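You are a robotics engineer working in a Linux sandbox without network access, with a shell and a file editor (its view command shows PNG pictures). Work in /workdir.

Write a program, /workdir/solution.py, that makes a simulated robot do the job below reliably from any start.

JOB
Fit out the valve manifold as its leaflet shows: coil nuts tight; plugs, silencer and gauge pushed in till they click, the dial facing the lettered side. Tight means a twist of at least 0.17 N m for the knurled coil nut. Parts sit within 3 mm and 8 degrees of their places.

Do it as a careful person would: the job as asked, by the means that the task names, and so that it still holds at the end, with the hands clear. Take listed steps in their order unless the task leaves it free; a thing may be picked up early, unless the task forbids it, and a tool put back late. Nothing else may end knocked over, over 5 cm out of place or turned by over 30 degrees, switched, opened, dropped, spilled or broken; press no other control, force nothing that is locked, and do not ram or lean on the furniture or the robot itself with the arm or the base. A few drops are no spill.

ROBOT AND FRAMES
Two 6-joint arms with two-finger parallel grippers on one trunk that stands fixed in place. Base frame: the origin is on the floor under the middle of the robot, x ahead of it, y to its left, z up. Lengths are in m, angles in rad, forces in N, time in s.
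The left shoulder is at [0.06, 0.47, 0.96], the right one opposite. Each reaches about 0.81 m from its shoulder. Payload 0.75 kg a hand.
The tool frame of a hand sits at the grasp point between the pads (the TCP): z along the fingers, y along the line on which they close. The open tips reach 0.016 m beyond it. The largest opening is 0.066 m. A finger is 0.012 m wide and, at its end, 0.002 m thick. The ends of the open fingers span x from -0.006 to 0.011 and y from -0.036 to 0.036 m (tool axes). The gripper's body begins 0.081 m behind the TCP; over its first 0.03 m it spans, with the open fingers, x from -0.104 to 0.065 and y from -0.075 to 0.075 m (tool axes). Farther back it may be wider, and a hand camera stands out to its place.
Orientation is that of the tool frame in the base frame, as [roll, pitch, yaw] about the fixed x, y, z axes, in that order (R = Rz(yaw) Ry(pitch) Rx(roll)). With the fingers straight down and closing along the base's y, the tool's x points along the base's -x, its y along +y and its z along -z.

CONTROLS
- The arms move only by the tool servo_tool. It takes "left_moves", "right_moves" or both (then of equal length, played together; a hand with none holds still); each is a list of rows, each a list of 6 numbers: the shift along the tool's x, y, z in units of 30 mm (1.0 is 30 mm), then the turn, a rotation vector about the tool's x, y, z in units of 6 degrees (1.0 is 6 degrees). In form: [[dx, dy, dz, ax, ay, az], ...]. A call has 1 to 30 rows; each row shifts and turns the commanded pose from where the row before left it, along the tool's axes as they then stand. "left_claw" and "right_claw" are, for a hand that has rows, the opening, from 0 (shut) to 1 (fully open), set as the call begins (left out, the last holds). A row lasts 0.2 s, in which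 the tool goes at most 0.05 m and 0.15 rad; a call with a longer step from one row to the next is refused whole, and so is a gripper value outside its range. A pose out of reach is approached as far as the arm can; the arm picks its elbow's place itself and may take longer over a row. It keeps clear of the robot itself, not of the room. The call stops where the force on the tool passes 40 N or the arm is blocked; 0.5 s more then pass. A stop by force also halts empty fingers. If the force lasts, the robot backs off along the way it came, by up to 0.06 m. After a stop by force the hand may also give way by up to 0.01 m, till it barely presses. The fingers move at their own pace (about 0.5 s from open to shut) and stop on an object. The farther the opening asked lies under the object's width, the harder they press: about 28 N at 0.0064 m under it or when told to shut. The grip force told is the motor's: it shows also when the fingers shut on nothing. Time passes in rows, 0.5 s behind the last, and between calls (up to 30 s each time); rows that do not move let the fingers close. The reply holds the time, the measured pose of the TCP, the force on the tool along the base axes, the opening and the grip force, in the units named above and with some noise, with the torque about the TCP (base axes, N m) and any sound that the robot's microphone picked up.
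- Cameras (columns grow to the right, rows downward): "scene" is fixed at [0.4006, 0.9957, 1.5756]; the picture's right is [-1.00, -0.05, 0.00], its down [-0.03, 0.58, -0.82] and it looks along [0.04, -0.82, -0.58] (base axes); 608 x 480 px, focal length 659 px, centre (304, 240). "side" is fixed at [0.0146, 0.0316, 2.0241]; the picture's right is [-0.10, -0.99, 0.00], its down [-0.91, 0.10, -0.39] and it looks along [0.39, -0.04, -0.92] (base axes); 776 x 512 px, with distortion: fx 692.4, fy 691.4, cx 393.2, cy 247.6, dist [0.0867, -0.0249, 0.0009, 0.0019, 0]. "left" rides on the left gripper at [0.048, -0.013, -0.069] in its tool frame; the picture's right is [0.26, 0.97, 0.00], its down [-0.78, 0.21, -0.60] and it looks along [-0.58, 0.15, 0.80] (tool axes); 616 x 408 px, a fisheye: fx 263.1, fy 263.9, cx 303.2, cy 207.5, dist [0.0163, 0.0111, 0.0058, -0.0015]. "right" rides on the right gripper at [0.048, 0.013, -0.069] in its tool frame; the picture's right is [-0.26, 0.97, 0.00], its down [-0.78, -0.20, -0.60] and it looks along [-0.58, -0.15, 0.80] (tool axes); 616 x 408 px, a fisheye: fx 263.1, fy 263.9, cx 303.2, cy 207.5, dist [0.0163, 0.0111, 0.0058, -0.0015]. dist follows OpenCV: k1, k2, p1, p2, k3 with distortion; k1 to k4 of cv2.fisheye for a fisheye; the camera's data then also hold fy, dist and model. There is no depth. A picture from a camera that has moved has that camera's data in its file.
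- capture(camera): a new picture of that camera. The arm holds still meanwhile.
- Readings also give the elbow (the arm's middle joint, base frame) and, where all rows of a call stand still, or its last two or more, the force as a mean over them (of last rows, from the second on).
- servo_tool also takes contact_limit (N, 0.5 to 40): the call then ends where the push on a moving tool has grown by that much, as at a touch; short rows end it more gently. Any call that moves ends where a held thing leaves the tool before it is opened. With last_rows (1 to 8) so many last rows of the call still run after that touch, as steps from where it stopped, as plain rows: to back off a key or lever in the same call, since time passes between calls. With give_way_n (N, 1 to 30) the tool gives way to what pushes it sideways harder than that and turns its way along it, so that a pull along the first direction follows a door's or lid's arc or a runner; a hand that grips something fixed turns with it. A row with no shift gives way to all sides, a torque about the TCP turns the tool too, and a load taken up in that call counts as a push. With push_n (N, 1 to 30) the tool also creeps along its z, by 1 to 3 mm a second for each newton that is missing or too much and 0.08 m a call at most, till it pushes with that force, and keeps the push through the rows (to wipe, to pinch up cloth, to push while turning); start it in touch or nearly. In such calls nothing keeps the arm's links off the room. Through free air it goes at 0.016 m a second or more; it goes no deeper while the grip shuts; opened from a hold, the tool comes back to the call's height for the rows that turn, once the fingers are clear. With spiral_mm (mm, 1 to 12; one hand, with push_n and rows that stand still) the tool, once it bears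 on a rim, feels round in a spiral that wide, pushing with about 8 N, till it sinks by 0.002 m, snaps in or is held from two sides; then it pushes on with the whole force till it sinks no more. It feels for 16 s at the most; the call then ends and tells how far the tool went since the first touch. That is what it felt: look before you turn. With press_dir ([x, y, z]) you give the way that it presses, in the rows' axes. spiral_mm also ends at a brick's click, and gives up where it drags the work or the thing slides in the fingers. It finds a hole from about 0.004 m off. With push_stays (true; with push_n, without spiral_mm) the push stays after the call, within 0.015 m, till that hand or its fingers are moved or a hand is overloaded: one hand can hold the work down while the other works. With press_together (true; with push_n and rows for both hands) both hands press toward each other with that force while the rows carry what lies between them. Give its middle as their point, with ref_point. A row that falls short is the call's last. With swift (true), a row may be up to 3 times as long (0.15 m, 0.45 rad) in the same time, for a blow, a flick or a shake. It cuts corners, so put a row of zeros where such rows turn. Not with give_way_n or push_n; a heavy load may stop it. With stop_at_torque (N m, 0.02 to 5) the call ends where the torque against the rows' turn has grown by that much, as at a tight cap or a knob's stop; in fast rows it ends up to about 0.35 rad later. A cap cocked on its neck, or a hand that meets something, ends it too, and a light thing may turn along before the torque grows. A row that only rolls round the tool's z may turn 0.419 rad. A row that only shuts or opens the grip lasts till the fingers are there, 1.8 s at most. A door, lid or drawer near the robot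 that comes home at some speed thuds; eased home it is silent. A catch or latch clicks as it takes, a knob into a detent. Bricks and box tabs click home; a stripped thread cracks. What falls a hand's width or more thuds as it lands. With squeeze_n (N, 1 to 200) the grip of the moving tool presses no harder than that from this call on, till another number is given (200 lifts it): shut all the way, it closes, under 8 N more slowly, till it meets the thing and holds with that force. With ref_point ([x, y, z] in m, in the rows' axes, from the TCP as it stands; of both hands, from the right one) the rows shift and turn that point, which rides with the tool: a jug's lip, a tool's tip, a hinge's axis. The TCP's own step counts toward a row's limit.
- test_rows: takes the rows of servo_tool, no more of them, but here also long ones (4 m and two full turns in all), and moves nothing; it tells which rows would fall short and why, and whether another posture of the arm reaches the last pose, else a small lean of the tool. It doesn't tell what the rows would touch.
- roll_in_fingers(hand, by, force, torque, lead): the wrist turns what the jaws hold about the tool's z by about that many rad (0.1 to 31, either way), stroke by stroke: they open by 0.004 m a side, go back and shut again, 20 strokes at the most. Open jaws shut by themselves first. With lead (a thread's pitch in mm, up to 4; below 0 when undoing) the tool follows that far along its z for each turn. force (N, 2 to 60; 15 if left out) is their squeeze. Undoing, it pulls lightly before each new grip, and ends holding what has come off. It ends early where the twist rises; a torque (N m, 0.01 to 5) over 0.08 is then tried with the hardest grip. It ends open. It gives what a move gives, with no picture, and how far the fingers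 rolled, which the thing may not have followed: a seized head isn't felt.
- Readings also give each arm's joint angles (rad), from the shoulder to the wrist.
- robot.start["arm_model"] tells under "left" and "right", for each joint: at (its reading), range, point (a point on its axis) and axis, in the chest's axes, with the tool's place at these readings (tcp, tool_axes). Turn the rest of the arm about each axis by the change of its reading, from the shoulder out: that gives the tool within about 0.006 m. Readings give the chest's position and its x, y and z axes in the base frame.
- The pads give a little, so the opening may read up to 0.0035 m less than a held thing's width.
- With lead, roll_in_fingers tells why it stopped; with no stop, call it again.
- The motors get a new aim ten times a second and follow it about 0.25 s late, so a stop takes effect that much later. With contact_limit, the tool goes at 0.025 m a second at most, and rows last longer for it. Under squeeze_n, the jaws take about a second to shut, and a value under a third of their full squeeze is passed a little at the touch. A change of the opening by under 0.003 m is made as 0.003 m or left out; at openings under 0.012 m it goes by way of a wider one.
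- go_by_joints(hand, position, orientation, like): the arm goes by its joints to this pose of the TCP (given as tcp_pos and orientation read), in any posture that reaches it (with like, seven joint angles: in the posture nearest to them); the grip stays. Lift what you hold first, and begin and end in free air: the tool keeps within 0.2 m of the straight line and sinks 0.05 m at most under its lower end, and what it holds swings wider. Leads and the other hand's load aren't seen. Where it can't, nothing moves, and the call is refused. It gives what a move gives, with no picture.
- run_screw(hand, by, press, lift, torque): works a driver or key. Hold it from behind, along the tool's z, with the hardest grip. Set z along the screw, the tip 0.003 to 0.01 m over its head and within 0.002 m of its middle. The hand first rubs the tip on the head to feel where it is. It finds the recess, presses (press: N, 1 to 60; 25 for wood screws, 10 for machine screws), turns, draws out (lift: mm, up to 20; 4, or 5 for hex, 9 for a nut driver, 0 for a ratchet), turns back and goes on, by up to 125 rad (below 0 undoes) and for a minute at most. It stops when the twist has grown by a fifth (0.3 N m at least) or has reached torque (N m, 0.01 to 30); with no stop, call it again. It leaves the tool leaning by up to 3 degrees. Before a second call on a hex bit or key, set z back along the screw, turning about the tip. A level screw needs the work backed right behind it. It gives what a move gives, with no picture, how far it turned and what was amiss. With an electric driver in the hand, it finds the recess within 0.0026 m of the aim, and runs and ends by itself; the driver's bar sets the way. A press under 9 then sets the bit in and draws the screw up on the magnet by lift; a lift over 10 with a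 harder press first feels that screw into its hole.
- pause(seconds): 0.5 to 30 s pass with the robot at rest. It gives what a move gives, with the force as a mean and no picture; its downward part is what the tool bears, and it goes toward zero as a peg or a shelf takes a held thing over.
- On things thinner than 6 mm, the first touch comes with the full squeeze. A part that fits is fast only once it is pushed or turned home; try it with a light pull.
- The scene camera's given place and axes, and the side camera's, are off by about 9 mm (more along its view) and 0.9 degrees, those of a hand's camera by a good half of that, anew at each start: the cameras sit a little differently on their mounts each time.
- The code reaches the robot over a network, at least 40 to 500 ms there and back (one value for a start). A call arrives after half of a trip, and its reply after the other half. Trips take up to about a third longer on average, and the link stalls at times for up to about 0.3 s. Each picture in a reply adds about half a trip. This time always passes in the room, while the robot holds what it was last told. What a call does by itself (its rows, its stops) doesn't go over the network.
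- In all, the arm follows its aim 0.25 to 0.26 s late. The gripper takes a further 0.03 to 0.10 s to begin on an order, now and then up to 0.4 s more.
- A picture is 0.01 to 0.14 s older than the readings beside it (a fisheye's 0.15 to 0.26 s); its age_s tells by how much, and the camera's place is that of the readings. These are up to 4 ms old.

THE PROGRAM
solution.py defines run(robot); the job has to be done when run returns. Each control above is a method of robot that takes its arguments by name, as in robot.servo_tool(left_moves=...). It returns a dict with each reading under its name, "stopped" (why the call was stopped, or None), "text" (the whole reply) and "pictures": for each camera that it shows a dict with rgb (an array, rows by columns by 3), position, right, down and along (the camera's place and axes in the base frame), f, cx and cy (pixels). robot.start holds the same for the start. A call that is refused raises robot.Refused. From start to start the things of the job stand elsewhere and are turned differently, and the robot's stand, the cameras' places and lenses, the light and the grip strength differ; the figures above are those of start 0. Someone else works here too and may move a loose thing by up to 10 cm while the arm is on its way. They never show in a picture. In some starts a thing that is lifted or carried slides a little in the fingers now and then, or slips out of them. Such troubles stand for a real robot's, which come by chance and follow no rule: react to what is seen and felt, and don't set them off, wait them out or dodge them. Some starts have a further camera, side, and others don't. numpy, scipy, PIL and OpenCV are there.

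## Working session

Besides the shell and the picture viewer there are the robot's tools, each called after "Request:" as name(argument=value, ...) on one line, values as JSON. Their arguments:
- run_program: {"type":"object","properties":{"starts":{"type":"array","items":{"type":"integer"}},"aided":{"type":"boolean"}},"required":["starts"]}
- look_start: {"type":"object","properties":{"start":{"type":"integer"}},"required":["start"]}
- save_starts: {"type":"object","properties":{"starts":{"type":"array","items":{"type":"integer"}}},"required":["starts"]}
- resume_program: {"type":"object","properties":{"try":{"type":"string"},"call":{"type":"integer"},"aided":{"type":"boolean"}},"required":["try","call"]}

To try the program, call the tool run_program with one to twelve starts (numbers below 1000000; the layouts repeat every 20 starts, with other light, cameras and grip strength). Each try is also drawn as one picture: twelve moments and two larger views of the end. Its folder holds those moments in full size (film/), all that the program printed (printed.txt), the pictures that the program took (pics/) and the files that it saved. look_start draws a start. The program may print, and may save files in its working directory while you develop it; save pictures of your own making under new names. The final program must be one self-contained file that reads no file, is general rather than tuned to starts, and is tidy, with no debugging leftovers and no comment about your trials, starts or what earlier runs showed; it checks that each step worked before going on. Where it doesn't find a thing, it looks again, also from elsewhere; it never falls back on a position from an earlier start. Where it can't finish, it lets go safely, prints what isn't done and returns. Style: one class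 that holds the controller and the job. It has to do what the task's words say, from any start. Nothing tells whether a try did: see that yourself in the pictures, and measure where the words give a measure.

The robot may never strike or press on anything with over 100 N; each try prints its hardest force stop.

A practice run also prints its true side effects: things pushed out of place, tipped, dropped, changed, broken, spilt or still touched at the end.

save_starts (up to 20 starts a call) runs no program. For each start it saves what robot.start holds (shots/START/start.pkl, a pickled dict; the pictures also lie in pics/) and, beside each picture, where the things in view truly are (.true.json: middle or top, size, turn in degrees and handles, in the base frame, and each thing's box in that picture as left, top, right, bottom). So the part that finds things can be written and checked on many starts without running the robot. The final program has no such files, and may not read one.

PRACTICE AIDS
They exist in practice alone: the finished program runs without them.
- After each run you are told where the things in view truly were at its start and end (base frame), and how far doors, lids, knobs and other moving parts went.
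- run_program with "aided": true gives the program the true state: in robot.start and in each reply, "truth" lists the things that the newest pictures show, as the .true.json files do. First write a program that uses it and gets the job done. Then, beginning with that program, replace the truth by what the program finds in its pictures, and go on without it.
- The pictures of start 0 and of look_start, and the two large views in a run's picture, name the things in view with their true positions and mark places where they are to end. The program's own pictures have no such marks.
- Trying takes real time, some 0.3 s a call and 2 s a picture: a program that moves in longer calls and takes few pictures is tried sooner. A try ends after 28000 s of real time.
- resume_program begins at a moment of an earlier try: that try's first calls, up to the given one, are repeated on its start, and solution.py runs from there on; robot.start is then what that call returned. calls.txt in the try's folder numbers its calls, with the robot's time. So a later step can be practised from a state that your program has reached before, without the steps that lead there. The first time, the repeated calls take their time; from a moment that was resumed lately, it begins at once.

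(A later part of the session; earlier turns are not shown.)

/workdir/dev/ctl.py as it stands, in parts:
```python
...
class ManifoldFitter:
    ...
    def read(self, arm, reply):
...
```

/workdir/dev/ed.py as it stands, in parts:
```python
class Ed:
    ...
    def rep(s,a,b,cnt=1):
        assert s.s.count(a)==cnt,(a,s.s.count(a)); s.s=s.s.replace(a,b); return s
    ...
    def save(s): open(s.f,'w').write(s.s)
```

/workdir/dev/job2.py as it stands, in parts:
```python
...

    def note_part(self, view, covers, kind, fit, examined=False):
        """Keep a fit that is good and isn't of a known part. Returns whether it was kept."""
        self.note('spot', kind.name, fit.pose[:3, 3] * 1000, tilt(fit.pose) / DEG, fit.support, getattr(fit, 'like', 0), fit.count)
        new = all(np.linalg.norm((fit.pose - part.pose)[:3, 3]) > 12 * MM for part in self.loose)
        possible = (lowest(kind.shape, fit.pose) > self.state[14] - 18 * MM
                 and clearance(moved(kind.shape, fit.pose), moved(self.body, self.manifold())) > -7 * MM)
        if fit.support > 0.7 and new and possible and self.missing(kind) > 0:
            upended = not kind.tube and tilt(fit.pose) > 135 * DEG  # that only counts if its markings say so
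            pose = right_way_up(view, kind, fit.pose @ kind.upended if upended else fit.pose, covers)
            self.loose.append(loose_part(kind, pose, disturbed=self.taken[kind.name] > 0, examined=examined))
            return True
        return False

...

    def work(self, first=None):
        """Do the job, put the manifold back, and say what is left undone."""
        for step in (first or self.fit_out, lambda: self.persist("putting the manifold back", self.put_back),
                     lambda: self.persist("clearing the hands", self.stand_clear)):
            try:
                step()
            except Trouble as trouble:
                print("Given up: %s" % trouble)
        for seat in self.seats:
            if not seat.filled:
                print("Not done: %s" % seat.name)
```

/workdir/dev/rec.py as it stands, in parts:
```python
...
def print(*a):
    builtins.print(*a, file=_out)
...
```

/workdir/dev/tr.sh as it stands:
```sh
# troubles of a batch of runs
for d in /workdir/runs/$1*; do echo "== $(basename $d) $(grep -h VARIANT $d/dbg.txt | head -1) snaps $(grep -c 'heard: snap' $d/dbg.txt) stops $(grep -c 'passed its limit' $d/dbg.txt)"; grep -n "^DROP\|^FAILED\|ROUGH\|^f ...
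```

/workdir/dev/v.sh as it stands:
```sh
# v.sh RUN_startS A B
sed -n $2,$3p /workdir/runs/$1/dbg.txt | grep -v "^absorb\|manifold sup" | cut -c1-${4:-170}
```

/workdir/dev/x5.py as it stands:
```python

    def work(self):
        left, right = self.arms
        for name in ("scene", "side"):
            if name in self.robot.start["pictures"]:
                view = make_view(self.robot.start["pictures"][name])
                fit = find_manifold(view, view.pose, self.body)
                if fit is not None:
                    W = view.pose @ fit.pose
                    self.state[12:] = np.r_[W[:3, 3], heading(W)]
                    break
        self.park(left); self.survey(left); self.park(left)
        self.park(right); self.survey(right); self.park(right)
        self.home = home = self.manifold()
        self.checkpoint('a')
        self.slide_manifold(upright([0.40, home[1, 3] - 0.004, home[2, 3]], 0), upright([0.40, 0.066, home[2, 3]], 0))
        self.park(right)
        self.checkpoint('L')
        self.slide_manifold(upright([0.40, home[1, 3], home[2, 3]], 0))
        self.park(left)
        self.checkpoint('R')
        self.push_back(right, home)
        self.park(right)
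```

View /tmp/a.jpg

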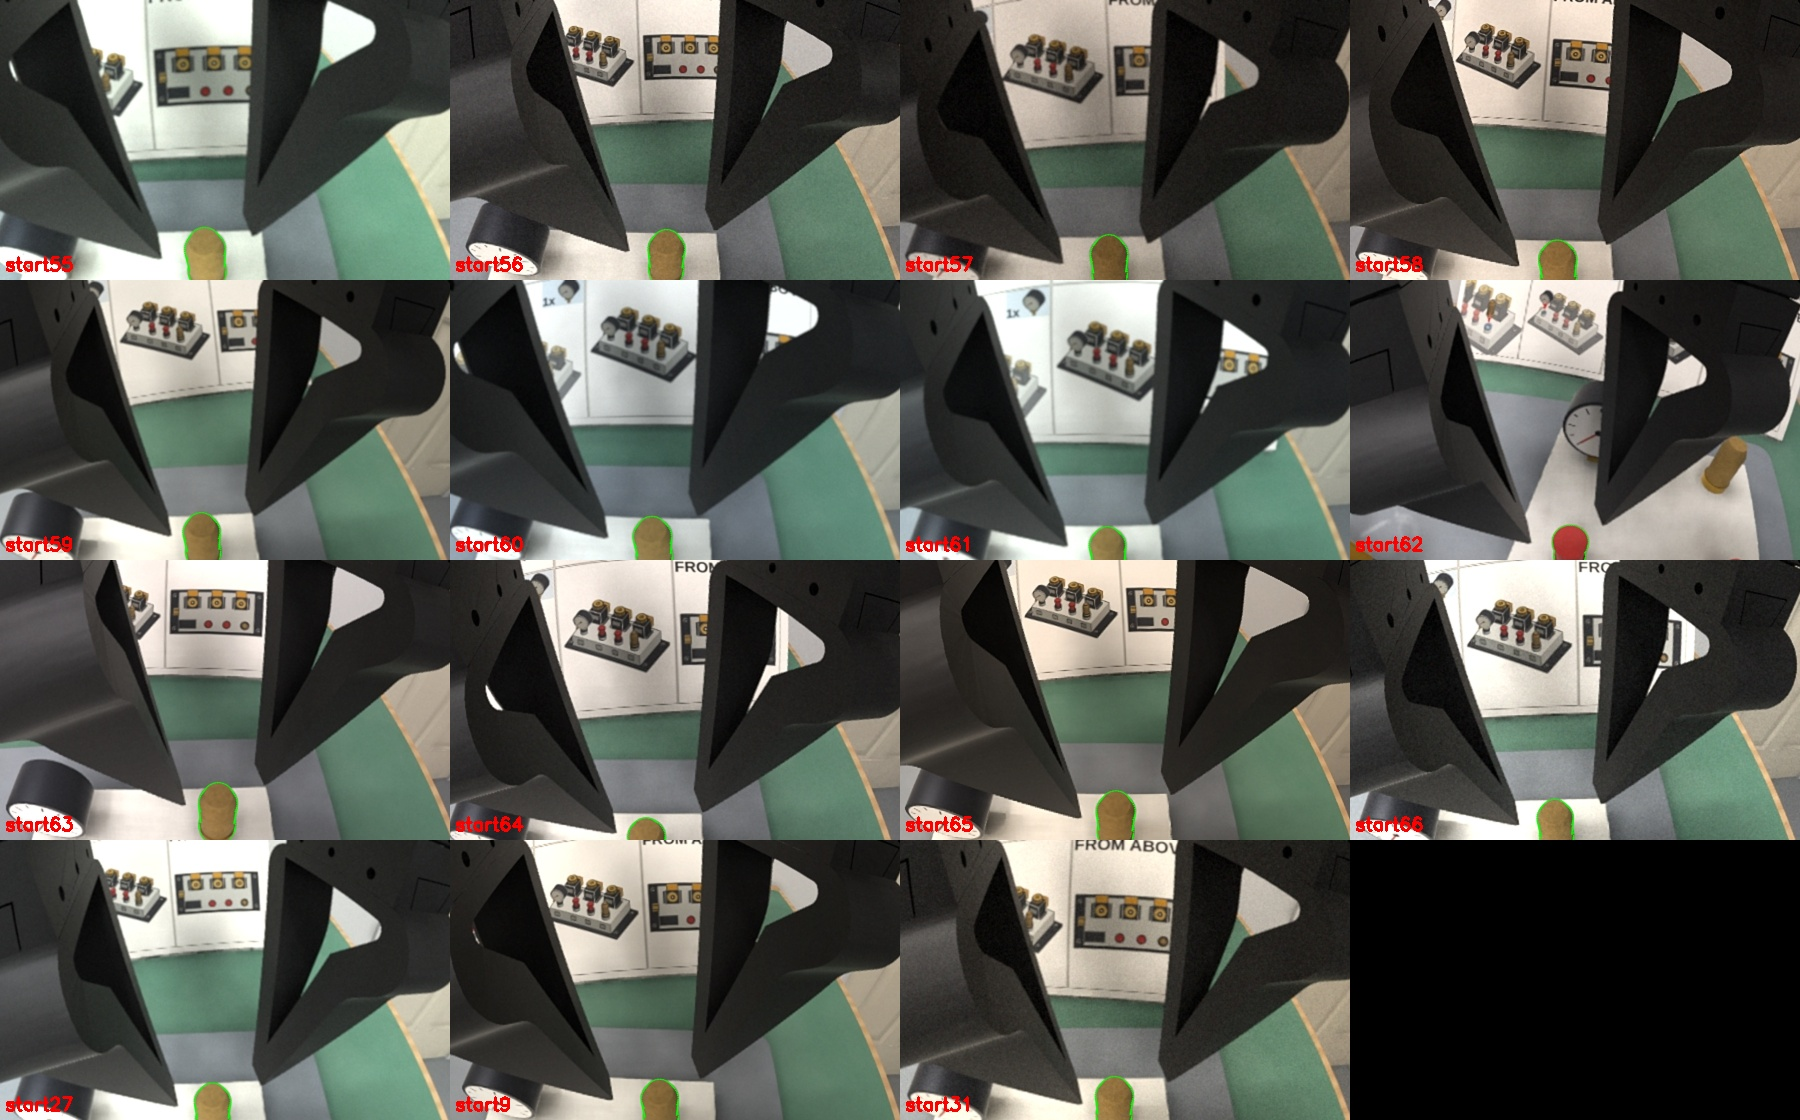

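```bash
cd /workdir/dev; cat res.sh; sed -i 's/note_part/keep_part/g' job2.py; python3 - <<'E'
from ed import Ed
Ed('job2.py').rep("def work(self, first=None):","def work(self):").rep("for step in (first or self.fit_out, lambda","for step in (self.fit_out, lambda").save()
E
cat > final.py <<'E'
import re
src=''.join(open(f).read() for f in 'geo.py vis.py det.py kin.py ctl.py job1.py job2.py xt.py'.split())
lines=[l for l in src.split('\n') if not re.match(r'\s*self\.(note|note_call|note_fit|note_view|checkpoint)\(',l) and '# DEBUG' not in l]
src=re.sub(r'\n{4,}','\n\n\n','\n'.join(lines))
open('/workdir/dev/final_solution.py','w').write(src)
compile(src,'s','exec')
print(len(lines),[ (i+1,len(l)) for i,l in enumerate(src.split('\n')) if len(l)>120], re.findall(r'.*(?:note|DEBUG|checkpoint).*',src))
E
python3 final.py; sh mk.sh job1.py job2.py xt.py
```

```text
# usage: res.sh RUN CHECKPOINT BODYFILE files...   (BODYFILE: body of run(), with `self`)
cd /workdir/dev
run=$1; ck=$2; body=$3; shift 3
{ echo; echo; echo "def run(robot):"; echo "    self = ManifoldFitter.restore(robot, '$(base64 -w0 ../runs/$run/ck_$ck.pkl)')"; echo "    left, right = self.arms"; sed 's/^/    /' $body; } > /tmp/tail.py
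sh mk.sh "$@" /tmp/tail.py
python3 -c "import ast;ast.parse(open('/workdir/solution.py').read())"
grep "CHECKPOINT $ck " ../runs/$run/dbg.txt
1770 [] []
```

Request:
run_program(starts=[67,68,69,70,71,72,73,74,75,76,77,78])

```text
start 67: the program ran to its end; ended at 1612 s after 634 calls; force stops 0; side effects: none; picture: runs/041_start67/film.png
truly, at the start (base frame, m): solenoid coil middle [0.572, 0.267, 0.766], turned -20.0 degrees; solenoid coil middle [0.577, 0.193, 0.766], turned -98.0 degrees; solenoid coil middle [0.571, 0.121, 0.766], turned -170.0 degrees; knurled coil nut middle [0.49, 0.26, 0.755], turned -90.0 degrees; knurled coil nut middle [0.49, 0.194, 0.755], turned -90.0 degrees; knurled coil nut middle [0.49, 0.128, 0.755], turned -90.0 degrees; pressure gauge middle [0.59, -0.21, 0.787], turned -90.0 degrees; blanking plug middle [0.52, -0.21, 0.772], turned -90.0 degrees; blanking plug middle [0.52, -0.29, 0.772], turned -90.0 degrees; bronze silencer middle [0.59, -0.29, 0.78], turned -90.0 degrees; valve manifold middle [0.55, -0.03, 0.79], turned -90.0 degrees; valve kit board middle [0.52, -0.03, 0.754], turned -90.0 degrees
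truly, at the end (base frame, m): solenoid coil middle [0.581, 0.023, 0.806], turned -90.0 degrees; solenoid coil middle [0.58, -0.033, 0.806], turned -91.0 degrees; solenoid coil middle [0.58, -0.089, 0.806], turned -90.0 degrees; knurled coil nut middle [0.574, 0.023, 0.832], turned -142.0 degrees; knurled coil nut middle [0.573, -0.033, 0.832], turned -19.0 degrees; knurled coil nut middle [0.573, -0.089, 0.832], turned 21.0 degrees; pressure gauge middle [0.522, 0.033, 0.82], turned -90.0 degrees; blanking plug middle [0.522, -0.015, 0.805], turned -61.0 degrees; blanking plug middle [0.521, -0.057, 0.805], turned -59.0 degrees; bronze silencer middle [0.521, -0.099, 0.813], turned -57.0 degrees; sliding jaw middle [0.61, 0.478, 0.751], turned 92.0 degrees; fixed jaw middle [0.61, 0.542, 0.751], turned 92.0 degrees; clamping knob middle [0.697, 0.458, 0.758], turned -90.0 degrees; aluminium billet middle [0.701, 0.54, 0.757], turned 2.0 degrees

start 68: the program ran to its end; ended at 953 s after 427 calls; force stops 0; side effects: none; picture: runs/041_start68/film.png
truly, at the start (base frame, m): solenoid coil middle [0.572, 0.267, 0.766], turned -20.0 degrees; solenoid coil middle [0.577, 0.193, 0.766], turned -98.0 degrees; solenoid coil middle [0.571, 0.121, 0.766], turned -170.0 degrees; knurled coil nut middle [0.49, 0.26, 0.755], turned -90.0 degrees; knurled coil nut middle [0.49, 0.194, 0.755], turned -90.0 degrees; knurled coil nut middle [0.49, 0.128, 0.755], turned -90.0 degrees; pressure gauge middle [0.59, -0.21, 0.787], turned -90.0 degrees; blanking plug middle [0.52, -0.21, 0.772], turned -90.0 degrees; blanking plug middle [0.52, -0.29, 0.772], turned -90.0 degrees; bronze silencer middle [0.59, -0.29, 0.78], turned -90.0 degrees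; valve manifold middle [0.55, -0.03, 0.79], turned -90.0 degrees
truly, at the end (base frame, m): solenoid coil middle [0.578, 0.022, 0.806], turned -89.0 degrees; solenoid coil middle [0.578, -0.034, 0.806], turned -90.0 degrees; solenoid coil middle [0.578, -0.09, 0.806], turned -90.0 degrees; knurled coil nut middle [0.571, 0.022, 0.832], turned 69.0 degrees; knurled coil nut middle [0.571, -0.034, 0.832], turned 16.0 degrees; knurled coil nut middle [0.571, -0.09, 0.832], turned 23.0 degrees; pressure gauge middle [0.519, 0.032, 0.82], turned -90.0 degrees; blanking plug middle [0.519, -0.016, 0.805], turned -77.0 degrees; blanking plug middle [0.519, -0.058, 0.805], turned -59.0 degrees; bronze silencer middle [0.519, -0.1, 0.813], turned -73.0 degrees; sliding jaw middle [0.61, 0.478, 0.751], turned 92.0 degrees; fixed jaw middle [0.61, 0.542, 0.751], turned 92.0 degrees; clamping knob middle [0.697, 0.458, 0.758], turned -90.0 degrees; aluminium billet middle [0.701, 0.54, 0.757], turned 2.0 degrees

start 69: the program ran to its end; ended at 1287 s after 616 calls; force stops 1, the hardest at 49 N; side effects: none; picture: runs/041_start69/film.png
truly, at the start (base frame, m): solenoid coil middle [0.572, 0.267, 0.766], turned -20.0 degrees; solenoid coil middle [0.577, 0.193, 0.766], turned -98.0 degrees; solenoid coil middle [0.571, 0.121, 0.766], turned -170.0 degrees; knurled coil nut middle [0.49, 0.26, 0.755], turned -90.0 degrees; knurled coil nut middle [0.49, 0.194, 0.755], turned -90.0 degrees; knurled coil nut middle [0.49, 0.128, 0.755], turned -90.0 degrees; pressure gauge middle [0.59, -0.21, 0.787], turned -90.0 degrees; blanking plug middle [0.52, -0.21, 0.772], turned -90.0 degrees; blanking plug middle [0.52, -0.29, 0.772],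 turned -90.0 degrees; bronze silencer middle [0.59, -0.29, 0.78], turned -90.0 degrees; valve kit board middle [0.52, -0.03, 0.754], turned -90.0 degrees; valve manifold middle [0.55, -0.03, 0.79], turned -90.0 degrees
truly, at the end (base frame, m): solenoid coil middle [0.557, 0.022, 0.806], turned -90.0 degrees; solenoid coil middle [0.557, -0.034, 0.806], turned -90.0 degrees; solenoid coil middle [0.556, -0.09, 0.806], turned -90.0 degrees; knurled coil nut middle [0.551, 0.022, 0.832], turned -111.0 degrees; knurled coil nut middle [0.55, -0.034, 0.832], turned -7.0 degrees; knurled coil nut middle [0.55, -0.09, 0.832], turned 24.0 degrees; pressure gauge middle [0.499, 0.032, 0.82], turned -91.0 degrees; blanking plug middle [0.498, -0.016, 0.805], turned -62.0 degrees; blanking plug middle [0.498, -0.058, 0.805], turned -75.0 degrees; bronze silencer middle [0.498, -0.1, 0.813], turned -72.0 degrees; sliding jaw middle [0.61, 0.478, 0.751], turned 92.0 degrees; fixed jaw middle [0.61, 0.542, 0.751], turned 92.0 degrees; clamping knob middle [0.697, 0.458, 0.758], turned -90.0 degrees; aluminium billet middle [0.701, 0.54, 0.757], turned 2.0 degrees

start 70: the program ran to its end; ended at 912 s after 455 calls; force stops 2, the hardest at 44 N; side effects: none; picture: runs/041_start70/film.png
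truly, at the start (base frame, m): solenoid coil middle [0.572, 0.267, 0.766], turned -20.0 degrees; solenoid coil middle [0.577, 0.193, 0.766], turned -98.0 degrees; solenoid coil middle [0.571, 0.121, 0.766], turned -170.0 degrees; knurled coil nut middle [0.49, 0.26, 0.755], turned -90.0 degrees; knurled coil nut middle [0.49, 0.194, 0.755], turned -90.0 degrees; knurled coil nut middle [0.49, 0.128, 0.755], turned -90.0 degrees; pressure gauge middle [0.59, -0.21, 0.787], turned -90.0 degrees; blanking plug middle [0.52, -0.21, 0.772], turned -90.0 degrees; blanking plug middle [0.52, -0.29, 0.772], turned -90.0 degrees; bronze silencer middle [0.59, -0.29, 0.78], turned -90.0 degrees; valve kit board middle [0.52, -0.03, 0.754], turned -90.0 degrees; valve manifold middle [0.55, -0.03, 0.79], turned -90.0 degrees
truly, at the end (base frame, m): solenoid coil middle [0.574, 0.027, 0.806], turned -87.0 degrees; solenoid coil middle [0.577, -0.029, 0.806], turned -87.0 degrees; solenoid coil middle [0.579, -0.085, 0.806], turned -87.0 degrees; knurled coil nut middle [0.567, 0.027, 0.832], turned -111.0 degrees; knurled coil nut middle [0.569, -0.029, 0.832], turned 11.0 degrees; knurled coil nut middle [0.572, -0.085, 0.832], turned 29.0 degrees; pressure gauge middle [0.515, 0.035, 0.82], turned -88.0 degrees; blanking plug middle [0.517, -0.013, 0.805], turned -74.0 degrees; blanking plug middle [0.518, -0.055, 0.805], turned -56.0 degrees; bronze silencer middle [0.52, -0.097, 0.813], turned -85.0 degrees; fixed jaw middle [0.61, 0.542, 0.751], turned 92.0 degrees; clamping knob middle [0.697, 0.458, 0.758], turned -90.0 degrees; aluminium billet middle [0.701, 0.54, 0.757], turned 2.0 degrees

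start 71: the program ran to its end; ended at 904 s after 433 calls; force stops 0; side effects: none; picture: runs/041_start71/film.png
truly, at the start (base frame, m): solenoid coil middle [0.572, 0.267, 0.766], turned -20.0 degrees; solenoid coil middle [0.577, 0.193, 0.766], turned -98.0 degrees; solenoid coil middle [0.571, 0.121, 0.766], turned -170.0 degrees; knurled coil nut middle [0.49, 0.26, 0.755], turned -90.0 degrees; knurled coil nut middle [0.49, 0.194, 0.755], turned -90.0 degrees; knurled coil nut middle [0.49, 0.128, 0.755], turned -90.0 degrees; pressure gauge middle [0.59, -0.21, 0.787], turned -90.0 degrees; blanking plug middle [0.52, -0.21, 0.772], turned -90.0 degrees; blanking plug middle [0.52, -0.29, 0.772], turned -90.0 degrees; bronze silencer middle [0.59, -0.29, 0.78], turned -90.0 degrees; valve kit board middle [0.52, -0.03, 0.754], turned -90.0 degrees; valve manifold middle [0.55, -0.03, 0.79], turned -90.0 degrees
truly, at the end (base frame, m): solenoid coil middle [0.581, -0.033, 0.806], turned -91.0 degrees; solenoid coil middle [0.582, 0.023, 0.806], turned -92.0 degrees; solenoid coil middle [0.58, -0.089, 0.806], turned -91.0 degrees; knurled coil nut middle [0.575, 0.023, 0.832], turned -117.0 degrees; knurled coil nut middle [0.574, -0.033, 0.832], turned -17.0 degrees; knurled coil nut middle [0.573, -0.089, 0.832], turned 26.0 degrees; pressure gauge middle [0.523, 0.034, 0.82], turned -91.0 degrees; blanking plug middle [0.522, -0.014, 0.805], turned -61.0 degrees; blanking plug middle [0.521, -0.056, 0.805], turned -76.0 degrees; bronze silencer middle [0.52, -0.098, 0.813], turned -76.0 degrees; sliding jaw middle [0.61, 0.478, 0.751], turned 92.0 degrees; fixed jaw middle [0.61, 0.542, 0.751], turned 92.0 degrees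; clamping knob middle [0.697, 0.458, 0.758], turned -90.0 degrees; aluminium billet middle [0.701, 0.54, 0.757], turned 2.0 degrees

start 72: the program ran to its end; ended at 892 s after 431 calls; force stops 0; side effects: none; picture: runs/041_start72/film.png
truly, at the start (base frame, m): solenoid coil middle [0.572, 0.267, 0.766], turned -20.0 degrees; solenoid coil middle [0.577, 0.193, 0.766], turned -98.0 degrees; solenoid coil middle [0.571, 0.121, 0.766], turned -170.0 degrees; knurled coil nut middle [0.49, 0.26, 0.755], turned -90.0 degrees; knurled coil nut middle [0.49, 0.194, 0.755], turned -90.0 degrees; knurled coil nut middle [0.49, 0.128, 0.755], turned -90.0 degrees; pressure gauge middle [0.59, -0.21, 0.787], turned -90.0 degrees; blanking plug middle [0.52, -0.21, 0.772], turned -90.0 degrees; blanking plug middle [0.52, -0.29, 0.772], turned -90.0 degrees; bronze silencer middle [0.59, -0.29, 0.78], turned -90.0 degrees; valve kit board middle [0.52, -0.03, 0.754], turned -90.0 degrees; valve manifold middle [0.55, -0.03, 0.79], turned -90.0 degrees; clamping knob middle [0.697, 0.458, 0.758], turned -90.0 degrees
truly, at the end (base frame, m): solenoid coil middle [0.58, 0.028, 0.806], turned -90.0 degrees; solenoid coil middle [0.58, -0.029, 0.806], turned -90.0 degrees; solenoid coil middle [0.58, -0.085, 0.806], turned -90.0 degrees; knurled coil nut middle [0.573, 0.027, 0.832], turned 32.0 degrees; knurled coil nut middle [0.573, -0.029, 0.832], turned 27.0 degrees; knurled coil nut middle [0.573, -0.085, 0.832], turned 26.0 degrees; pressure gauge middle [0.521, 0.037, 0.82], turned -90.0 degrees; blanking plug middle [0.521, -0.011, 0.805], turned -74.0 degrees; blanking plug middle [0.521, -0.053, 0.805], turned -59.0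 degrees; bronze silencer middle [0.521, -0.095, 0.813], turned -76.0 degrees; fixed jaw middle [0.61, 0.542, 0.751], turned 92.0 degrees; clamping knob middle [0.697, 0.458, 0.758], turned -90.0 degrees; aluminium billet middle [0.701, 0.54, 0.757], turned 2.0 degrees

start 73: the program ran to its end; ended at 860 s after 425 calls; force stops 0; side effects: none; picture: runs/041_start73/film.png
truly, at the start (base frame, m): solenoid coil middle [0.572, 0.267, 0.766], turned -20.0 degrees; solenoid coil middle [0.577, 0.193, 0.766], turned -98.0 degrees; solenoid coil middle [0.571, 0.121, 0.766], turned -170.0 degrees; knurled coil nut middle [0.49, 0.26, 0.755], turned -90.0 degrees; knurled coil nut middle [0.49, 0.194, 0.755], turned -90.0 degrees; knurled coil nut middle [0.49, 0.128, 0.755], turned -90.0 degrees; pressure gauge middle [0.59, -0.21, 0.787], turned -90.0 degrees; blanking plug middle [0.52, -0.21, 0.772], turned -90.0 degrees; blanking plug middle [0.52, -0.29, 0.772], turned -90.0 degrees; bronze silencer middle [0.59, -0.29, 0.78], turned -90.0 degrees; valve manifold middle [0.55, -0.03, 0.79], turned -90.0 degrees; valve kit board middle [0.52, -0.03, 0.754], turned -90.0 degrees
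truly, at the end (base frame, m): solenoid coil middle [0.583, 0.02, 0.806], turned -92.0 degrees; solenoid coil middle [0.582, -0.036, 0.806], turned -92.0 degrees; solenoid coil middle [0.58, -0.092, 0.806], turned -91.0 degrees; knurled coil nut middle [0.577, 0.02, 0.832], turned -100.0 degrees; knurled coil nut middle [0.575, -0.036, 0.832], turned 18.0 degrees; knurled coil nut middle [0.573, -0.092, 0.832], turned 1.0 degrees; pressure gauge middle [0.525, 0.032, 0.82], turned -91.0 degrees; blanking plug middle [0.523, -0.016, 0.805], turned -62.0 degrees; blanking plug middle [0.522, -0.058, 0.805], turned -79.0 degrees; bronze silencer middle [0.521, -0.1, 0.813], turned -75.0 degrees; sliding jaw middle [0.61, 0.478, 0.751], turned 92.0 degrees; fixed jaw middle [0.61, 0.542, 0.751], turned 92.0 degrees; clamping knob middle [0.697, 0.458, 0.758], turned -90.0 degrees; aluminium billet middle [0.701, 0.54, 0.757], turned 2.0 degrees

start 74: the program ran to its end; ended at 826 s after 430 calls; force stops 2, the hardest at 40 N; side effects: none; picture: runs/041_start74/film.png
truly, at the start (base frame, m): solenoid coil middle [0.572, 0.267, 0.766], turned -20.0 degrees; solenoid coil middle [0.577, 0.193, 0.766], turned -98.0 degrees; solenoid coil middle [0.571, 0.121, 0.766], turned -170.0 degrees; knurled coil nut middle [0.49, 0.26, 0.755], turned -90.0 degrees; knurled coil nut middle [0.49, 0.194, 0.755], turned -90.0 degrees; knurled coil nut middle [0.49, 0.128, 0.755], turned -90.0 degrees; pressure gauge middle [0.59, -0.21, 0.787], turned -90.0 degrees; blanking plug middle [0.52, -0.21, 0.772], turned -90.0 degrees; blanking plug middle [0.52, -0.29, 0.772], turned -90.0 degrees; bronze silencer middle [0.59, -0.29, 0.78], turned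 -90.0 degrees; valve kit board middle [0.52, -0.03, 0.754], turned -90.0 degrees; valve manifold middle [0.55, -0.03, 0.79], turned -90.0 degrees
truly, at the end (base frame, m): solenoid coil middle [0.57, 0.019, 0.806], turned -90.0 degrees; solenoid coil middle [0.569, -0.037, 0.806], turned -90.0 degrees; solenoid coil middle [0.568, -0.093, 0.806], turned -90.0 degrees; knurled coil nut middle [0.563, 0.019, 0.832], turned -105.0 degrees; knurled coil nut middle [0.562, -0.037, 0.832], turned -8.0 degrees; knurled coil nut middle [0.561, -0.093, 0.832], turned 25.0 degrees; pressure gauge middle [0.511, 0.03, 0.82], turned -91.0 degrees; blanking plug middle [0.51, -0.018, 0.805], turned -75.0 degrees; blanking plug middle [0.51, -0.06, 0.805], turned -60.0 degrees; bronze silencer middle [0.509, -0.102, 0.813], turned -74.0 degrees; sliding jaw middle [0.61, 0.478, 0.751], turned 92.0 degrees; fixed jaw middle [0.61, 0.542, 0.751], turned 92.0 degrees; clamping knob middle [0.697, 0.458, 0.758], turned -90.0 degrees; aluminium billet middle [0.701, 0.54, 0.757], turned 2.0 degrees

start 75: the program ran to its end; ended at 1215 s after 503 calls; force stops 0; side effects: none; picture: runs/041_start75/film.png
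truly, at the start (base frame, m): solenoid coil middle [0.572, 0.267, 0.766], turned -20.0 degrees; solenoid coil middle [0.577, 0.193, 0.766], turned -98.0 degrees; solenoid coil middle [0.571, 0.121, 0.766], turned -170.0 degrees; knurled coil nut middle [0.49, 0.26, 0.755], turned -90.0 degrees; knurled coil nut middle [0.49, 0.194, 0.755], turned -90.0 degrees; knurled coil nut middle [0.49, 0.128, 0.755], turned -90.0 degrees; pressure gauge middle [0.59, -0.21, 0.787], turned -90.0 degrees; blanking plug middle [0.52, -0.21, 0.772], turned -90.0 degrees; blanking plug middle [0.52, -0.29, 0.772], turned -90.0 degrees; bronze silencer middle [0.59, -0.29, 0.78], turned -90.0 degrees; valve kit board middle [0.52, -0.03, 0.754], turned -90.0 degrees; valve manifold middle [0.55, -0.03, 0.79], turned -90.0 degrees; leaflet middle [0.789, -0.143, 0.873], turned -88.0 degrees
truly, at the end (base frame, m): solenoid coil middle [0.581, 0.021, 0.806], turned -91.0 degrees; solenoid coil middle [0.58, -0.035, 0.806], turned -93.0 degrees; solenoid coil middle [0.579, -0.091, 0.806], turned -91.0 degrees; knurled coil nut middle [0.573, -0.035, 0.832], turned -111.0 degrees; knurled coil nut middle [0.572, -0.091, 0.832], turned -5.0 degrees; knurled coil nut middle [0.575, 0.021, 0.832], turned -158.0 degrees; pressure gauge middle [0.523, 0.032, 0.82], turned -91.0 degrees; blanking plug middle [0.522, -0.016, 0.805], turned -79.0 degrees; blanking plug middle [0.521, -0.058, 0.805], turned -61.0 degrees; bronze silencer middle [0.52, -0.1, 0.813], turned -77.0 degrees; sliding jaw middle [0.61, 0.478, 0.751], turned 92.0 degrees; fixed jaw middle [0.61, 0.542, 0.751], turned 92.0 degrees; clamping knob middle [0.697, 0.458, 0.758], turned -90.0 degrees; aluminium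 billet middle [0.701, 0.54, 0.757], turned 2.0 degrees

start 76: the program ran to its end; ended at 1477 s after 677 calls; force stops 1, the hardest at 42 N; side effects: none; picture: runs/041_start76/film.png
truly, at the start (base frame, m): solenoid coil middle [0.572, 0.267, 0.766], turned -20.0 degrees; solenoid coil middle [0.577, 0.193, 0.766], turned -98.0 degrees; solenoid coil middle [0.571, 0.121, 0.766], turned -170.0 degrees; knurled coil nut middle [0.49, 0.26, 0.755], turned -90.0 degrees; knurled coil nut middle [0.49, 0.194, 0.755], turned -90.0 degrees; knurled coil nut middle [0.49, 0.128, 0.755], turned -90.0 degrees; pressure gauge middle [0.59, -0.21, 0.787], turned -90.0 degrees; blanking plug middle [0.52, -0.21, 0.772], turned -90.0 degrees; blanking plug middle [0.52, -0.29, 0.772], turned -90.0 degrees; bronze silencer middle [0.59, -0.29, 0.78], turned -90.0 degrees; valve kit board middle [0.52, -0.03, 0.754], turned -90.0 degrees; valve manifold middle [0.55, -0.03, 0.79], turned -90.0 degrees
truly, at the end (base frame, m): solenoid coil middle [0.578, 0.024, 0.806], turned -90.0 degrees; solenoid coil middle [0.579, -0.033, 0.806], turned -89.0 degrees; solenoid coil middle [0.58, -0.088, 0.806], turned -89.0 degrees; knurled coil nut middle [0.572, 0.023, 0.832], turned -140.0 degrees; knurled coil nut middle [0.572, -0.033, 0.832], turned 116.0 degrees; knurled coil nut middle [0.573, -0.089, 0.832], turned 28.0 degrees; pressure gauge middle [0.52, 0.033, 0.82], turned 90.0 degrees; blanking plug middle [0.52, -0.015, 0.805], turned -76.0 degrees; blanking plug middle [0.521, -0.057, 0.805], turned -58.0 degrees; bronze silencer middle [0.521, -0.099, 0.813], turned -72.0 degrees; sliding jaw middle [0.61, 0.478, 0.751],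 turned 92.0 degrees; fixed jaw middle [0.61, 0.542, 0.751], turned 92.0 degrees; clamping knob middle [0.697, 0.458, 0.758], turned -90.0 degrees; aluminium billet middle [0.701, 0.54, 0.757], turned 2.0 degrees

start 77: the program ran to its end; ended at 849 s after 448 calls; force stops 1, the hardest at 40 N; side effects: none; picture: runs/041_start77/film.png
truly, at the start (base frame, m): solenoid coil middle [0.572, 0.267, 0.766], turned -20.0 degrees; solenoid coil middle [0.577, 0.193, 0.766], turned -98.0 degrees; solenoid coil middle [0.571, 0.121, 0.766], turned -170.0 degrees; knurled coil nut middle [0.49, 0.26, 0.755], turned -90.0 degrees; knurled coil nut middle [0.49, 0.194, 0.755], turned -90.0 degrees; knurled coil nut middle [0.49, 0.128, 0.755], turned -90.0 degrees; pressure gauge middle [0.59, -0.21, 0.787], turned -90.0 degrees; blanking plug middle [0.52, -0.21, 0.772], turned -90.0 degrees; blanking plug middle [0.52, -0.29, 0.772], turned -90.0 degrees; bronze silencer middle [0.59, -0.29, 0.78], turned -90.0 degrees; valve kit board middle [0.52, -0.03, 0.754], turned -90.0 degrees; valve manifold middle [0.55, -0.03, 0.79], turned -90.0 degrees
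truly, at the end (base frame, m): solenoid coil middle [0.581, 0.023, 0.806], turned -91.0 degrees; solenoid coil middle [0.581, -0.032, 0.806], turned -90.0 degrees; solenoid coil middle [0.58, -0.088, 0.806], turned -90.0 degrees; knurled coil nut middle [0.574, 0.024, 0.832], turned -108.0 degrees; knurled coil nut middle [0.574, -0.032, 0.832], turned 29.0 degrees; knurled coil nut middle [0.573, -0.088, 0.832], turned 25.0 degrees; pressure gauge middle [0.522, 0.034, 0.82], turned -91.0 degrees; blanking plug middle [0.522, -0.014, 0.805], turned -75.0 degrees; blanking plug middle [0.521, -0.056, 0.805], turned -60.0 degrees; bronze silencer middle [0.521, -0.098, 0.813], turned -87.0 degrees; sliding jaw middle [0.61, 0.478, 0.751], turned 92.0 degrees; fixed jaw middle [0.61, 0.542, 0.751], turned 92.0 degrees; clamping knob middle [0.697, 0.458, 0.758], turned -90.0 degrees; aluminium billet middle [0.701, 0.54, 0.757], turned 2.0 degrees

start 78: the program ran to its end; ended at 902 s after 415 calls; force stops 1, the hardest at 40 N; side effects: none; picture: runs/041_start78/film.png
truly, at the start (base frame, m): solenoid coil middle [0.572, 0.267, 0.766], turned -20.0 degrees; solenoid coil middle [0.577, 0.193, 0.766], turned -98.0 degrees; solenoid coil middle [0.571, 0.121, 0.766], turned -170.0 degrees; knurled coil nut middle [0.49, 0.26, 0.755], turned -90.0 degrees; knurled coil nut middle [0.49, 0.194, 0.755], turned -90.0 degrees; knurled coil nut middle [0.49, 0.128, 0.755], turned -90.0 degrees; pressure gauge middle [0.59, -0.21, 0.787], turned -90.0 degrees; blanking plug middle [0.52, -0.21, 0.772], turned -90.0 degrees; blanking plug middle [0.52, -0.29, 0.772], turned -90.0 degrees; bronze silencer middle [0.59, -0.29, 0.78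], turned -90.0 degrees; valve manifold middle [0.55, -0.03, 0.79], turned -90.0 degrees; valve kit board middle [0.52, -0.03, 0.754], turned -90.0 degrees
truly, at the end (base frame, m): solenoid coil middle [0.573, 0.02, 0.806], turned -91.0 degrees; solenoid coil middle [0.573, -0.036, 0.806], turned -91.0 degrees; solenoid coil middle [0.572, -0.092, 0.806], turned -91.0 degrees; knurled coil nut middle [0.567, 0.02, 0.832], turned 33.0 degrees; knurled coil nut middle [0.566, -0.036, 0.832], turned -18.0 degrees; knurled coil nut middle [0.565, -0.092, 0.832], turned 28.0 degrees; pressure gauge middle [0.515, 0.031, 0.82], turned -91.0 degrees; blanking plug middle [0.514, -0.017, 0.805], turned -59.0 degrees; blanking plug middle [0.514, -0.059, 0.805], turned -76.0 degrees; bronze silencer middle [0.513, -0.101, 0.813], turned -75.0 degrees; sliding jaw middle [0.61, 0.478, 0.751], turned 92.0 degrees; fixed jaw middle [0.61, 0.542, 0.751], turned 92.0 degrees; clamping knob middle [0.697, 0.458, 0.758], turned -90.0 degrees; aluminium billet middle [0.701, 0.54, 0.757], turned 2.0 degrees
```

```bash
cd /workdir/dev; sh tr.sh 041 14; grep -n "CHECKPOINT" ../runs/041_start76/dbg.txt | cut -d' ' -f1-4 | tr '\n' ';'
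```

```text
== 041_start67  snaps 5 stops 0
771:fitting the gauge in port P: the gauge doesn't go on
870:fitting the gauge in port P: the gauge slipped out of the fingers
884:fitting the gauge in port P: the gauge isn't where it was
986:fitting the gauge in port P: the gauge isn't where it was
1011:fitting the gauge in port P: the gauge isn't where it was
1032:fitting the gauge in port P: the right hand can't take it where it lies
1061: #520 heard: pop
1162:fitting the gauge in port P: the gauge doesn't go on
== 041_start68  snaps 4 stops 0
== 041_start69  snaps 4 stops 1
213:fitting the coil 2: the coil isn't where it was
846:fitting the gauge in port P: the gauge doesn't go on
941:plan False ROUGH 33.79 [ 0.   -0.01  0.04 -1.86 -1.17 -0.01] [0.4  0.15 0.76] 77 -> [ 0.41 -0.27  0.76] 77
1011:fitting the gauge in port P: the gauge isn't where it was
1108:fitting the gauge in port P: the gauge slipped out of the fingers
1121:fitting the gauge in port P: the gauge isn't where it was
1132:fitting the gauge in port P: the gauge isn't where it was
1143:fitting the gauge in port P: the gauge isn't where it was
1154:fitting the gauge in port P: the gauge isn't where it was
1165:fitting the gauge in port P: the gauge isn't where it was
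1173:Given up: fitting the gauge in port P doesn't succeed
1230:Not done: gauge in port P
== 041_start70  snaps 4 stops 3
== 041_start71  snaps 4 stops 0
187:fitting the coil 2: the coil isn't where it was
== 041_start72  snaps 4 stops 0
346:fitting the coil nut 2: the coil nut isn't where it was
== 041_start73  snaps 4 stops 0
== 041_start74  snaps 4 stops 4
== 041_start75  snaps 4 stops 0
294:fitting the coil nut 1: the coil nut isn't on its thread
315:plan False ROUGH 18.75 [-0.    0.   -0.    0.02  0.02  1.57] [0.44 0.08 0.8 ] 178 -> [0.57 0.25 0.76] 178
491:fitting the coil nut 3: the fingers didn't get round the coil nut
497:fitting the coil nut 3: the coil nut isn't where it was
513:fitting the coil nut 3: the fingers didn't get round the coil nut
519:fitting the coil nut 3: the coil nut isn't where it was
== 041_start76  snaps 4 stops 1
378:fitting the coil nut 2: the coil nut isn't on its thread
408:plan False ROUGH 16.76 [-0.01  0.    0.    1.22 -0.65  2.69] [0.43 0.13 0.81] 126 -> [0.43 0.25 0.76] 126
570:fitting the coil nut 3: the coil nut isn't where it was
947:fitting the gauge in port P: the gauge doesn't go on
998:fitting the gauge in port P: the gauge isn't where it was
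1075:fitting the gauge in port P: the gauge slipped out of the fingers
1092:fitting the gauge in port P: the gauge slipped out of the fingers
1120:fitting the gauge in port P: the gauge slipped out of the fingers
1129:fitting the gauge in port P: the gauge isn't where it was
1145:fitting the gauge in port P: the gauge slipped out of the fingers
== 041_start77  snaps 4 stops 2
== 041_start78  snaps 4 stops 2
37:CHECKPOINT a call 20;144:CHECKPOINT L call 58;187:CHECKPOINT coil1 call 77;222:CHECKPOINT coil2 call 93;264:CHECKPOINT coil3 call 111;342:CHECKPOINT coilnut1 call 170;566:CHECKPOINT coilnut2 call 319;656:CHECKPOINT coilnut3 call 388;726:CHECKPOINT R call 417;773:CHECKPOINT pluginportA call 438;807:CHECKPOINT pluginportB call 454;841:CHECKPOINT silencerinportR call 470;1167:CHECKPOINT gaugeinportP call 637;
```

```bash
cd /workdir/dev; n=$(grep -n "CHECKPOINT silencer" ../runs/041_start67/dbg.txt | cut -d: -f1); sh v.sh 041_start67 $n 775 175
```

```text
CHECKPOINT silencerinportR call 365 clock 3829
plan True  7.72 [-0.    0.    0.04 -0.    2.97  0.  ] [ 0.59 -0.21  0.76] 0 -> [0.39 0.01 0.8 ] 0
 #366[783] r servo 13 claw=0.81 p [ 590.3 -211.5  847.5] F [4 2 4] w 53.7 g 0 Tz -0.03 
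fit095 gauge sup 0.91 0.97 118 [ 593.28 -212.06  766.64] [-0.09  0.01  0.18]
 #368[786] r servo 10  p [ 591.  -211.1  808.3] F [5 2 3] w 53.7 g 0 Tz -0.05 
fit096 gauge sup 0.97 0.96 122 [ 593.03 -211.91  767.1 ] [-0.09 -0.03  0.14]
   pick miss [-0.35  0.71 -1.73  0.14  0.05 -0.12]
   pick miss [-0.35  0.71 -1.73  0.14  0.05 -0.12]
 #370[789] r servo 4 claw=0.00 p [ 590.8 -211.2  807.5] F [-5 -3  6] w 38.7 g 30 Tz 0.02 
 #371[791] r servo 5  p [ 589.  -210.6  848.2] F [-2 -2 -7] w 38.7 g 30 Tz 0.02 
 #372[795] r servo 15  p [394.4  11.2 891.4] F [-13 -22  -4] w 38.5 g 29 Tz 0.07 
fit097 held gauge sup 0.68 0.91 137 [396.86  10.89 849.33] [-0.44 -0.1   1.26]
   held change [ 0.05  0.03 -1.69 -0.03  0.21 -0.06]
   line [ 0.73  1.64 52.02]
 #374[798] r servo 9  p [392.5   8.9 861.7] F [-3 -3  2] w 38.5 g 29 Tz -0.02 
   at [-1.44 -0.4  22.33]
fit099 held gauge sup 0.68 0.92 137 [394.74   8.99 819.57] [0.17 0.29 1.74]
   held change [ 0.06  0.01 -0.03  0.   -0.02  0.03]
   line [-0.94 -0.38 22.08]
 #376[801] r servo 2  p [394.6   9.9 859.5] F [-11 -20  -1] w 38.5 g 30 Tz 0.02 
   at [ 1.31  0.56 19.95]
 #377[802] r servo 5  p [394.4  11.3 850.5] F [ 7 13 14] w 38.5 g 30 Tz -0.12 
   at [ 1.47  2.07 11.02]
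 #378[804] r servo 5  p [392.8  11.4 890.3] F [ 0 -1 -7] w 38.5 g 30 Tz 0.06 
 #379[806] r servo 2  p [392.5   9.3 892.5] F [12 21 -1] w 38.5 g 30 Tz 0.02 
fit101 held gauge sup 0.68 0.91 137 [395.04   9.29 850.39] [-0.01 -0.12  1.27]
   held change [-0.03 -0.01 -0.02  0.01  0.05 -0.02]
   line [-0.83 -0.55 53.54]
 #381[809] r servo 9  p [392.7  10.2 864.3] F [2 3 3] w 38.5 g 29 Tz -0.09 
   at [-0.7   0.36 25.32]
fit103 held gauge sup 0.7 0.92 137 [395.17  10.25 822.21] [0.   0.02 1.29]
   held change [ 0.03  0.01 -0.   -0.01 -0.02  0.03]
   line [-0.85  0.74 24.71]
 #383[812] r servo 3  p [392.5   9.3 856.1] F [1 3 3] w 38.5 g 29 Tz -0.04 
   at [-1.03 -0.25 16.54]
 #384[813] r servo 4  p [393.7   9.2 850.5] F [ -6 -10   4] w 38.5 g 29 Tz -0.04 
   at [ 0.18 -0.35 10.93]
 #385[823] r servo 10 push_n=18.00 spiral_mm=3.50 p [390.6  19.4 837.1] F [-1 -2  1] w 38.3 g 28 Tz 0.05 stopped in row 10 (right hand): it sank and bears again, or is held fr
 #386[824] r servo 5  p [389.4  19.4 882.9] F [-1 -1 -8] w 38.5 g 29 Tz 0.05 
 #387[826] r servo 3  p [392.5  11.  892.2] F [12 22 -1] w 38.5 g 28 Tz 0.04 
fit105 held gauge sup 0.66 0.9 140 [394.2   11.22 851.4 ] [0.4  1.45 1.44]
   held change [-0.85 -0.04  1.39  0.03  1.54  0.14]
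   line [-1.78  1.3  54.5 ]
 #389[830] r servo 9  p [393.9   7.3 858.2] F [4 6 2] w 38.3 g 28 Tz -0.04 
   at [ 0.57 -2.89 20.62]
fit107 held gauge sup 0.68 0.85 140 [396.57   7.07 817.5 ] [-0.29  0.04  1.42]
   held change [ 0.05  0.01 -0.05 -0.    0.02  0.12]
   line [ 0.6  -2.59 20.16]
 #391[832] r servo 2  p [393.2  11.  859.8] F [-10 -19  -2] w 38.3 g 29 Tz 0.05 
   at [ 0.21  1.36 21.76]
 #392[834] r servo 5  p [392.1  13.1 849.2] F [1 4 8] w 38.3 g 28 Tz -0.07 
   at [-1.2   3.79 11.15]
 #393[835] r servo 5  p [391.1  13.7 890.4] F [-2 -1 -8] w 38.3 g 29 Tz 0.05 
 #394[836] r servo 2  p [391.7   8.5 890.1] F [12 23 -1] w 38.3 g 28 Tz -0.03 
fit109 held gauge sup 0.63 0.89 140 [394.33   8.32 849.39] [-0.09  0.12  0.82]
   held change [-0.03 -0.01  0.01  0.01  0.01 -0.01]
   line [-1.44 -1.5  52.48]
 #396[840] r servo 9  p [394.7  10.5 865.1] F [3 4 4] w 38.3 g 29 Tz -0.12 
   at [ 1.87  0.81 27.47]
fit111 held gauge sup 0.73 0.91 140 [397.56  10.66 824.38] [ 0.28 -0.14  1.62]
   held change [-0.05  0.01 -0.03  0.01  0.12  0.04]
   line [ 1.64  0.87 27.08]
 #398[843] r servo 4  p [393.6   9.5 856.8] F [2 4 4] w 38.3 g 28 Tz -0.09 
   at [ 0.52 -0.22 18.78]
 #399[844] r servo 4  p [393.1  10.4 848.8] F [ 1  1 10] w 38.3 g 29 Tz -0.09 
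   at [ 0.13  0.59 10.77]
 #400[854] r servo 10 push_n=18.00 spiral_mm=3.50 p [391.8  19.  836. ] F [ -7 -12  -2] w 38.5 g 29 Tz 0.09 stopped in row 10 (right hand): it sank and bears again, or is held
fitting the gauge in port P: the gauge doesn't go on
 #401[856] r servo 5  p [390.9  19.6 882.5] F [ 0  0 -7] w 38.5 g 29 Tz 0.04 
 #402[863] r servo 16  p [ 418.9 -251.4  823.8] F [4 1 4] w 38.5 g 29 Tz -0.02 
fit113 held gauge sup 0.69 0.78 140 [ 420.94 -248.92  783.98] [ 1.36  0.43 32.36]
   held change [-1.1   0.07  0.86 -0.07  2.06  0.15]
```

```bash
cd /workdir/dev; n=$(grep -n "CHECKPOINT silencer" ../runs/041_start68/dbg.txt | cut -d: -f1); sh v.sh 041_start68 $n $((n+36)) 175
```

```text
CHECKPOINT silencerinportR call 365 clock 3865
 #366[813] r servo 10 claw=1.00 p [ 464.2 -287.9  934.8] F [12  6  0] w 66.0 g 0 Tz -0.01 
spot gauge [ 586.44 -212.76  763.96] 0.58 0.69 0.86 129
spot gauge [ 443.71 -378.94  765.45] 0.02 0.17 0.43 59
spot gauge [ 436.04 -181.31  765.2 ] 0.02 0.24 0.72 70
spot gauge [ 412.42 -181.57  765.14] 0.02 0.29 0.72 57
spot gauge [ 609.48 -309.66  765.2 ] 0.1 0.1 0.21 82
spot gauge [ 436.55 -396.84  765.35] 0.0 0.0 0.38 42
 #368[821] r servo 9 claw=1.00 p [ 369.8 -130.3  935.4] F [ -8 -10  -2] w 66.0 g 0 Tz 0.00 
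spot gauge [ 588.23 -214.38  764.92] 0.41 0.62 0.71 132
spot gauge [631.21 109.55 765.69] 0.0 0.27 0.44 87
spot gauge [723.74 111.38 767.28] 0.11 0.35 0.68 89
spot gauge [415.91 -35.37 765.64] 0.06 0.08 0.25 56
 #370[830] r servo 15 claw=1.00 p [ 634.1 -234.   855.5] F [2 2 4] w 66.0 g 0 Tz -0.02 
spot gauge [ 585.54 -211.84  766.05] 0.48 0.8 0.97 75
plan True  6.88 [-0.   -0.    0.04  0.    2.97  0.  ] [ 0.59 -0.21  0.77] 0 -> [0.39 0.   0.8 ] 0
 #372[836] r servo 12 claw=0.81 p [ 583.5 -212.8  851.5] F [4 2 4] w 54.1 g 0 Tz -0.01 
fit095 gauge sup 0.87 0.97 118 [ 585.61 -213.35  765.96] [ 0.    0.46 -0.03]
 #374[839] r servo 11  p [ 587.1 -213.7  805.7] F [4 2 4] w 54.1 g 0 Tz 0.03 
fit096 gauge sup 0.87 0.97 121 [ 585.25 -212.81  766.34] [-0.    0.29 -0.03]
   pick miss [-3.55 -0.94  0.69 -0.24  0.53  0.18]
 #376[842] r servo 3  p [ 584.8 -214.1  803.5] F [18  9 -5] w 54.1 g 0 Tz -0.02 
   pick miss [-0.97 -1.34  2.49  0.29  0.09  0.03]
 #377[843] r servo 4 claw=0.00 p [ 584.6 -213.8  804. ] F [16  7  0] w 38.6 g 33 Tz 0.02 
 #378[845] r servo 5  p [ 583.4 -212.6  847.2] F [ 0  0 -8] w 38.6 g 33 Tz 0.00 
 #379[849] r servo 15  p [394.6   2.2 890.4] F [-12 -19  -3] w 38.6 g 33 Tz 0.06 
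fit097 held gauge sup 0.64 0.94 142 [395.81   1.85 853.72] [-0.42 -0.74  0.86]
   held change [-0.04  0.03  0.88  0.   -0.11 -0.1 ]
   line [ 0.59 -1.56 55.32]
 #381[853] r servo 10  p [395.    3.1 854.9] F [3 5 4] w 38.6 g 33 Tz -0.04 
   at [ 0.35 -0.34 19.88]
fit099 held gauge sup 0.73 0.92 140 [395.87   3.26 818.13] [ 0.35 -0.06  1.18]
   held change [ 0.32  0.2  -0.03  0.37 -0.34 -0.05]
```

```bash
cd /workdir/dev; cat pic.py; grep -n "fit10[2-4]\|fit11[0-2]" ../runs/041_start67/dbg.txt | cut -c1-140; python3 - <<'E'
import cv2,numpy as np
ims=[cv2.imread('/workdir/runs/041_start67/fit%03d.jpg'%n)[230:750,250:950] for n in (103,104,111,112)]
cv2.imwrite('/tmp/a.jpg',np.vstack([np.hstack(ims[:2]),np.hstack(ims[2:])]))
E
```

```text
# pic.py RUN cols scale fitnumbers... : tiles crops round the green outline
import sys,cv2,numpy as np
from devtools import tile
run,cols,half=sys.argv[1],int(sys.argv[2]),int(sys.argv[3]); ims=[]
for n in sys.argv[4:]:
    r=run
    if ':' in n: r,n=n.split(':'); r=run.split('_')[0]+'_start'+r
    im=cv2.imread('/workdir/runs/%s/fit%03d.jpg'%(r,int(n)))
    m=(im[...,1].astype(int)-np.maximum(im[...,0],im[...,2])>110); ys,xs=np.nonzero(m)
    cy,cx=(int(np.median(ys)),int(np.median(xs))) if len(ys) else (400,600)
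    im=cv2.copyMakeBorder(im,half,half,half,half,0)[cy:cy+2*half,cx:cx+2*half].copy()
    im=cv2.resize(im,(1500//cols,1500//cols)) if 2*half>1500//cols else im
    cv2.putText(im,r[9:]+':'+n,(5,20),0,0.7,(0,255,255),2); ims.append(im)
tile(ims,'/tmp/a.jpg',cols)
719:fit102 manifold sup 0.85  456 [428.21 -55.46 745.05] [-0.2  -0.49  1.65]
724:fit103 held gauge sup 0.7 0.92 137 [395.17  10.25 822.21] [0.   0.02 1.29]
726:fit104 manifold sup 0.85  430 [428.46 -55.78 745.76] [-0.2  -0.62  1.64]
756:fit110 manifold sup 0.88  469 [428.06 -55.49 745.1 ] [-0.21 -0.45  1.62]
761:fit111 held gauge sup 0.73 0.91 140 [397.56  10.66 824.38] [ 0.28 -0.14  1.62]
763:fit112 manifold sup 0.86  457 [428.17 -55.61 745.57] [-0.27 -0.49  1.57]
```

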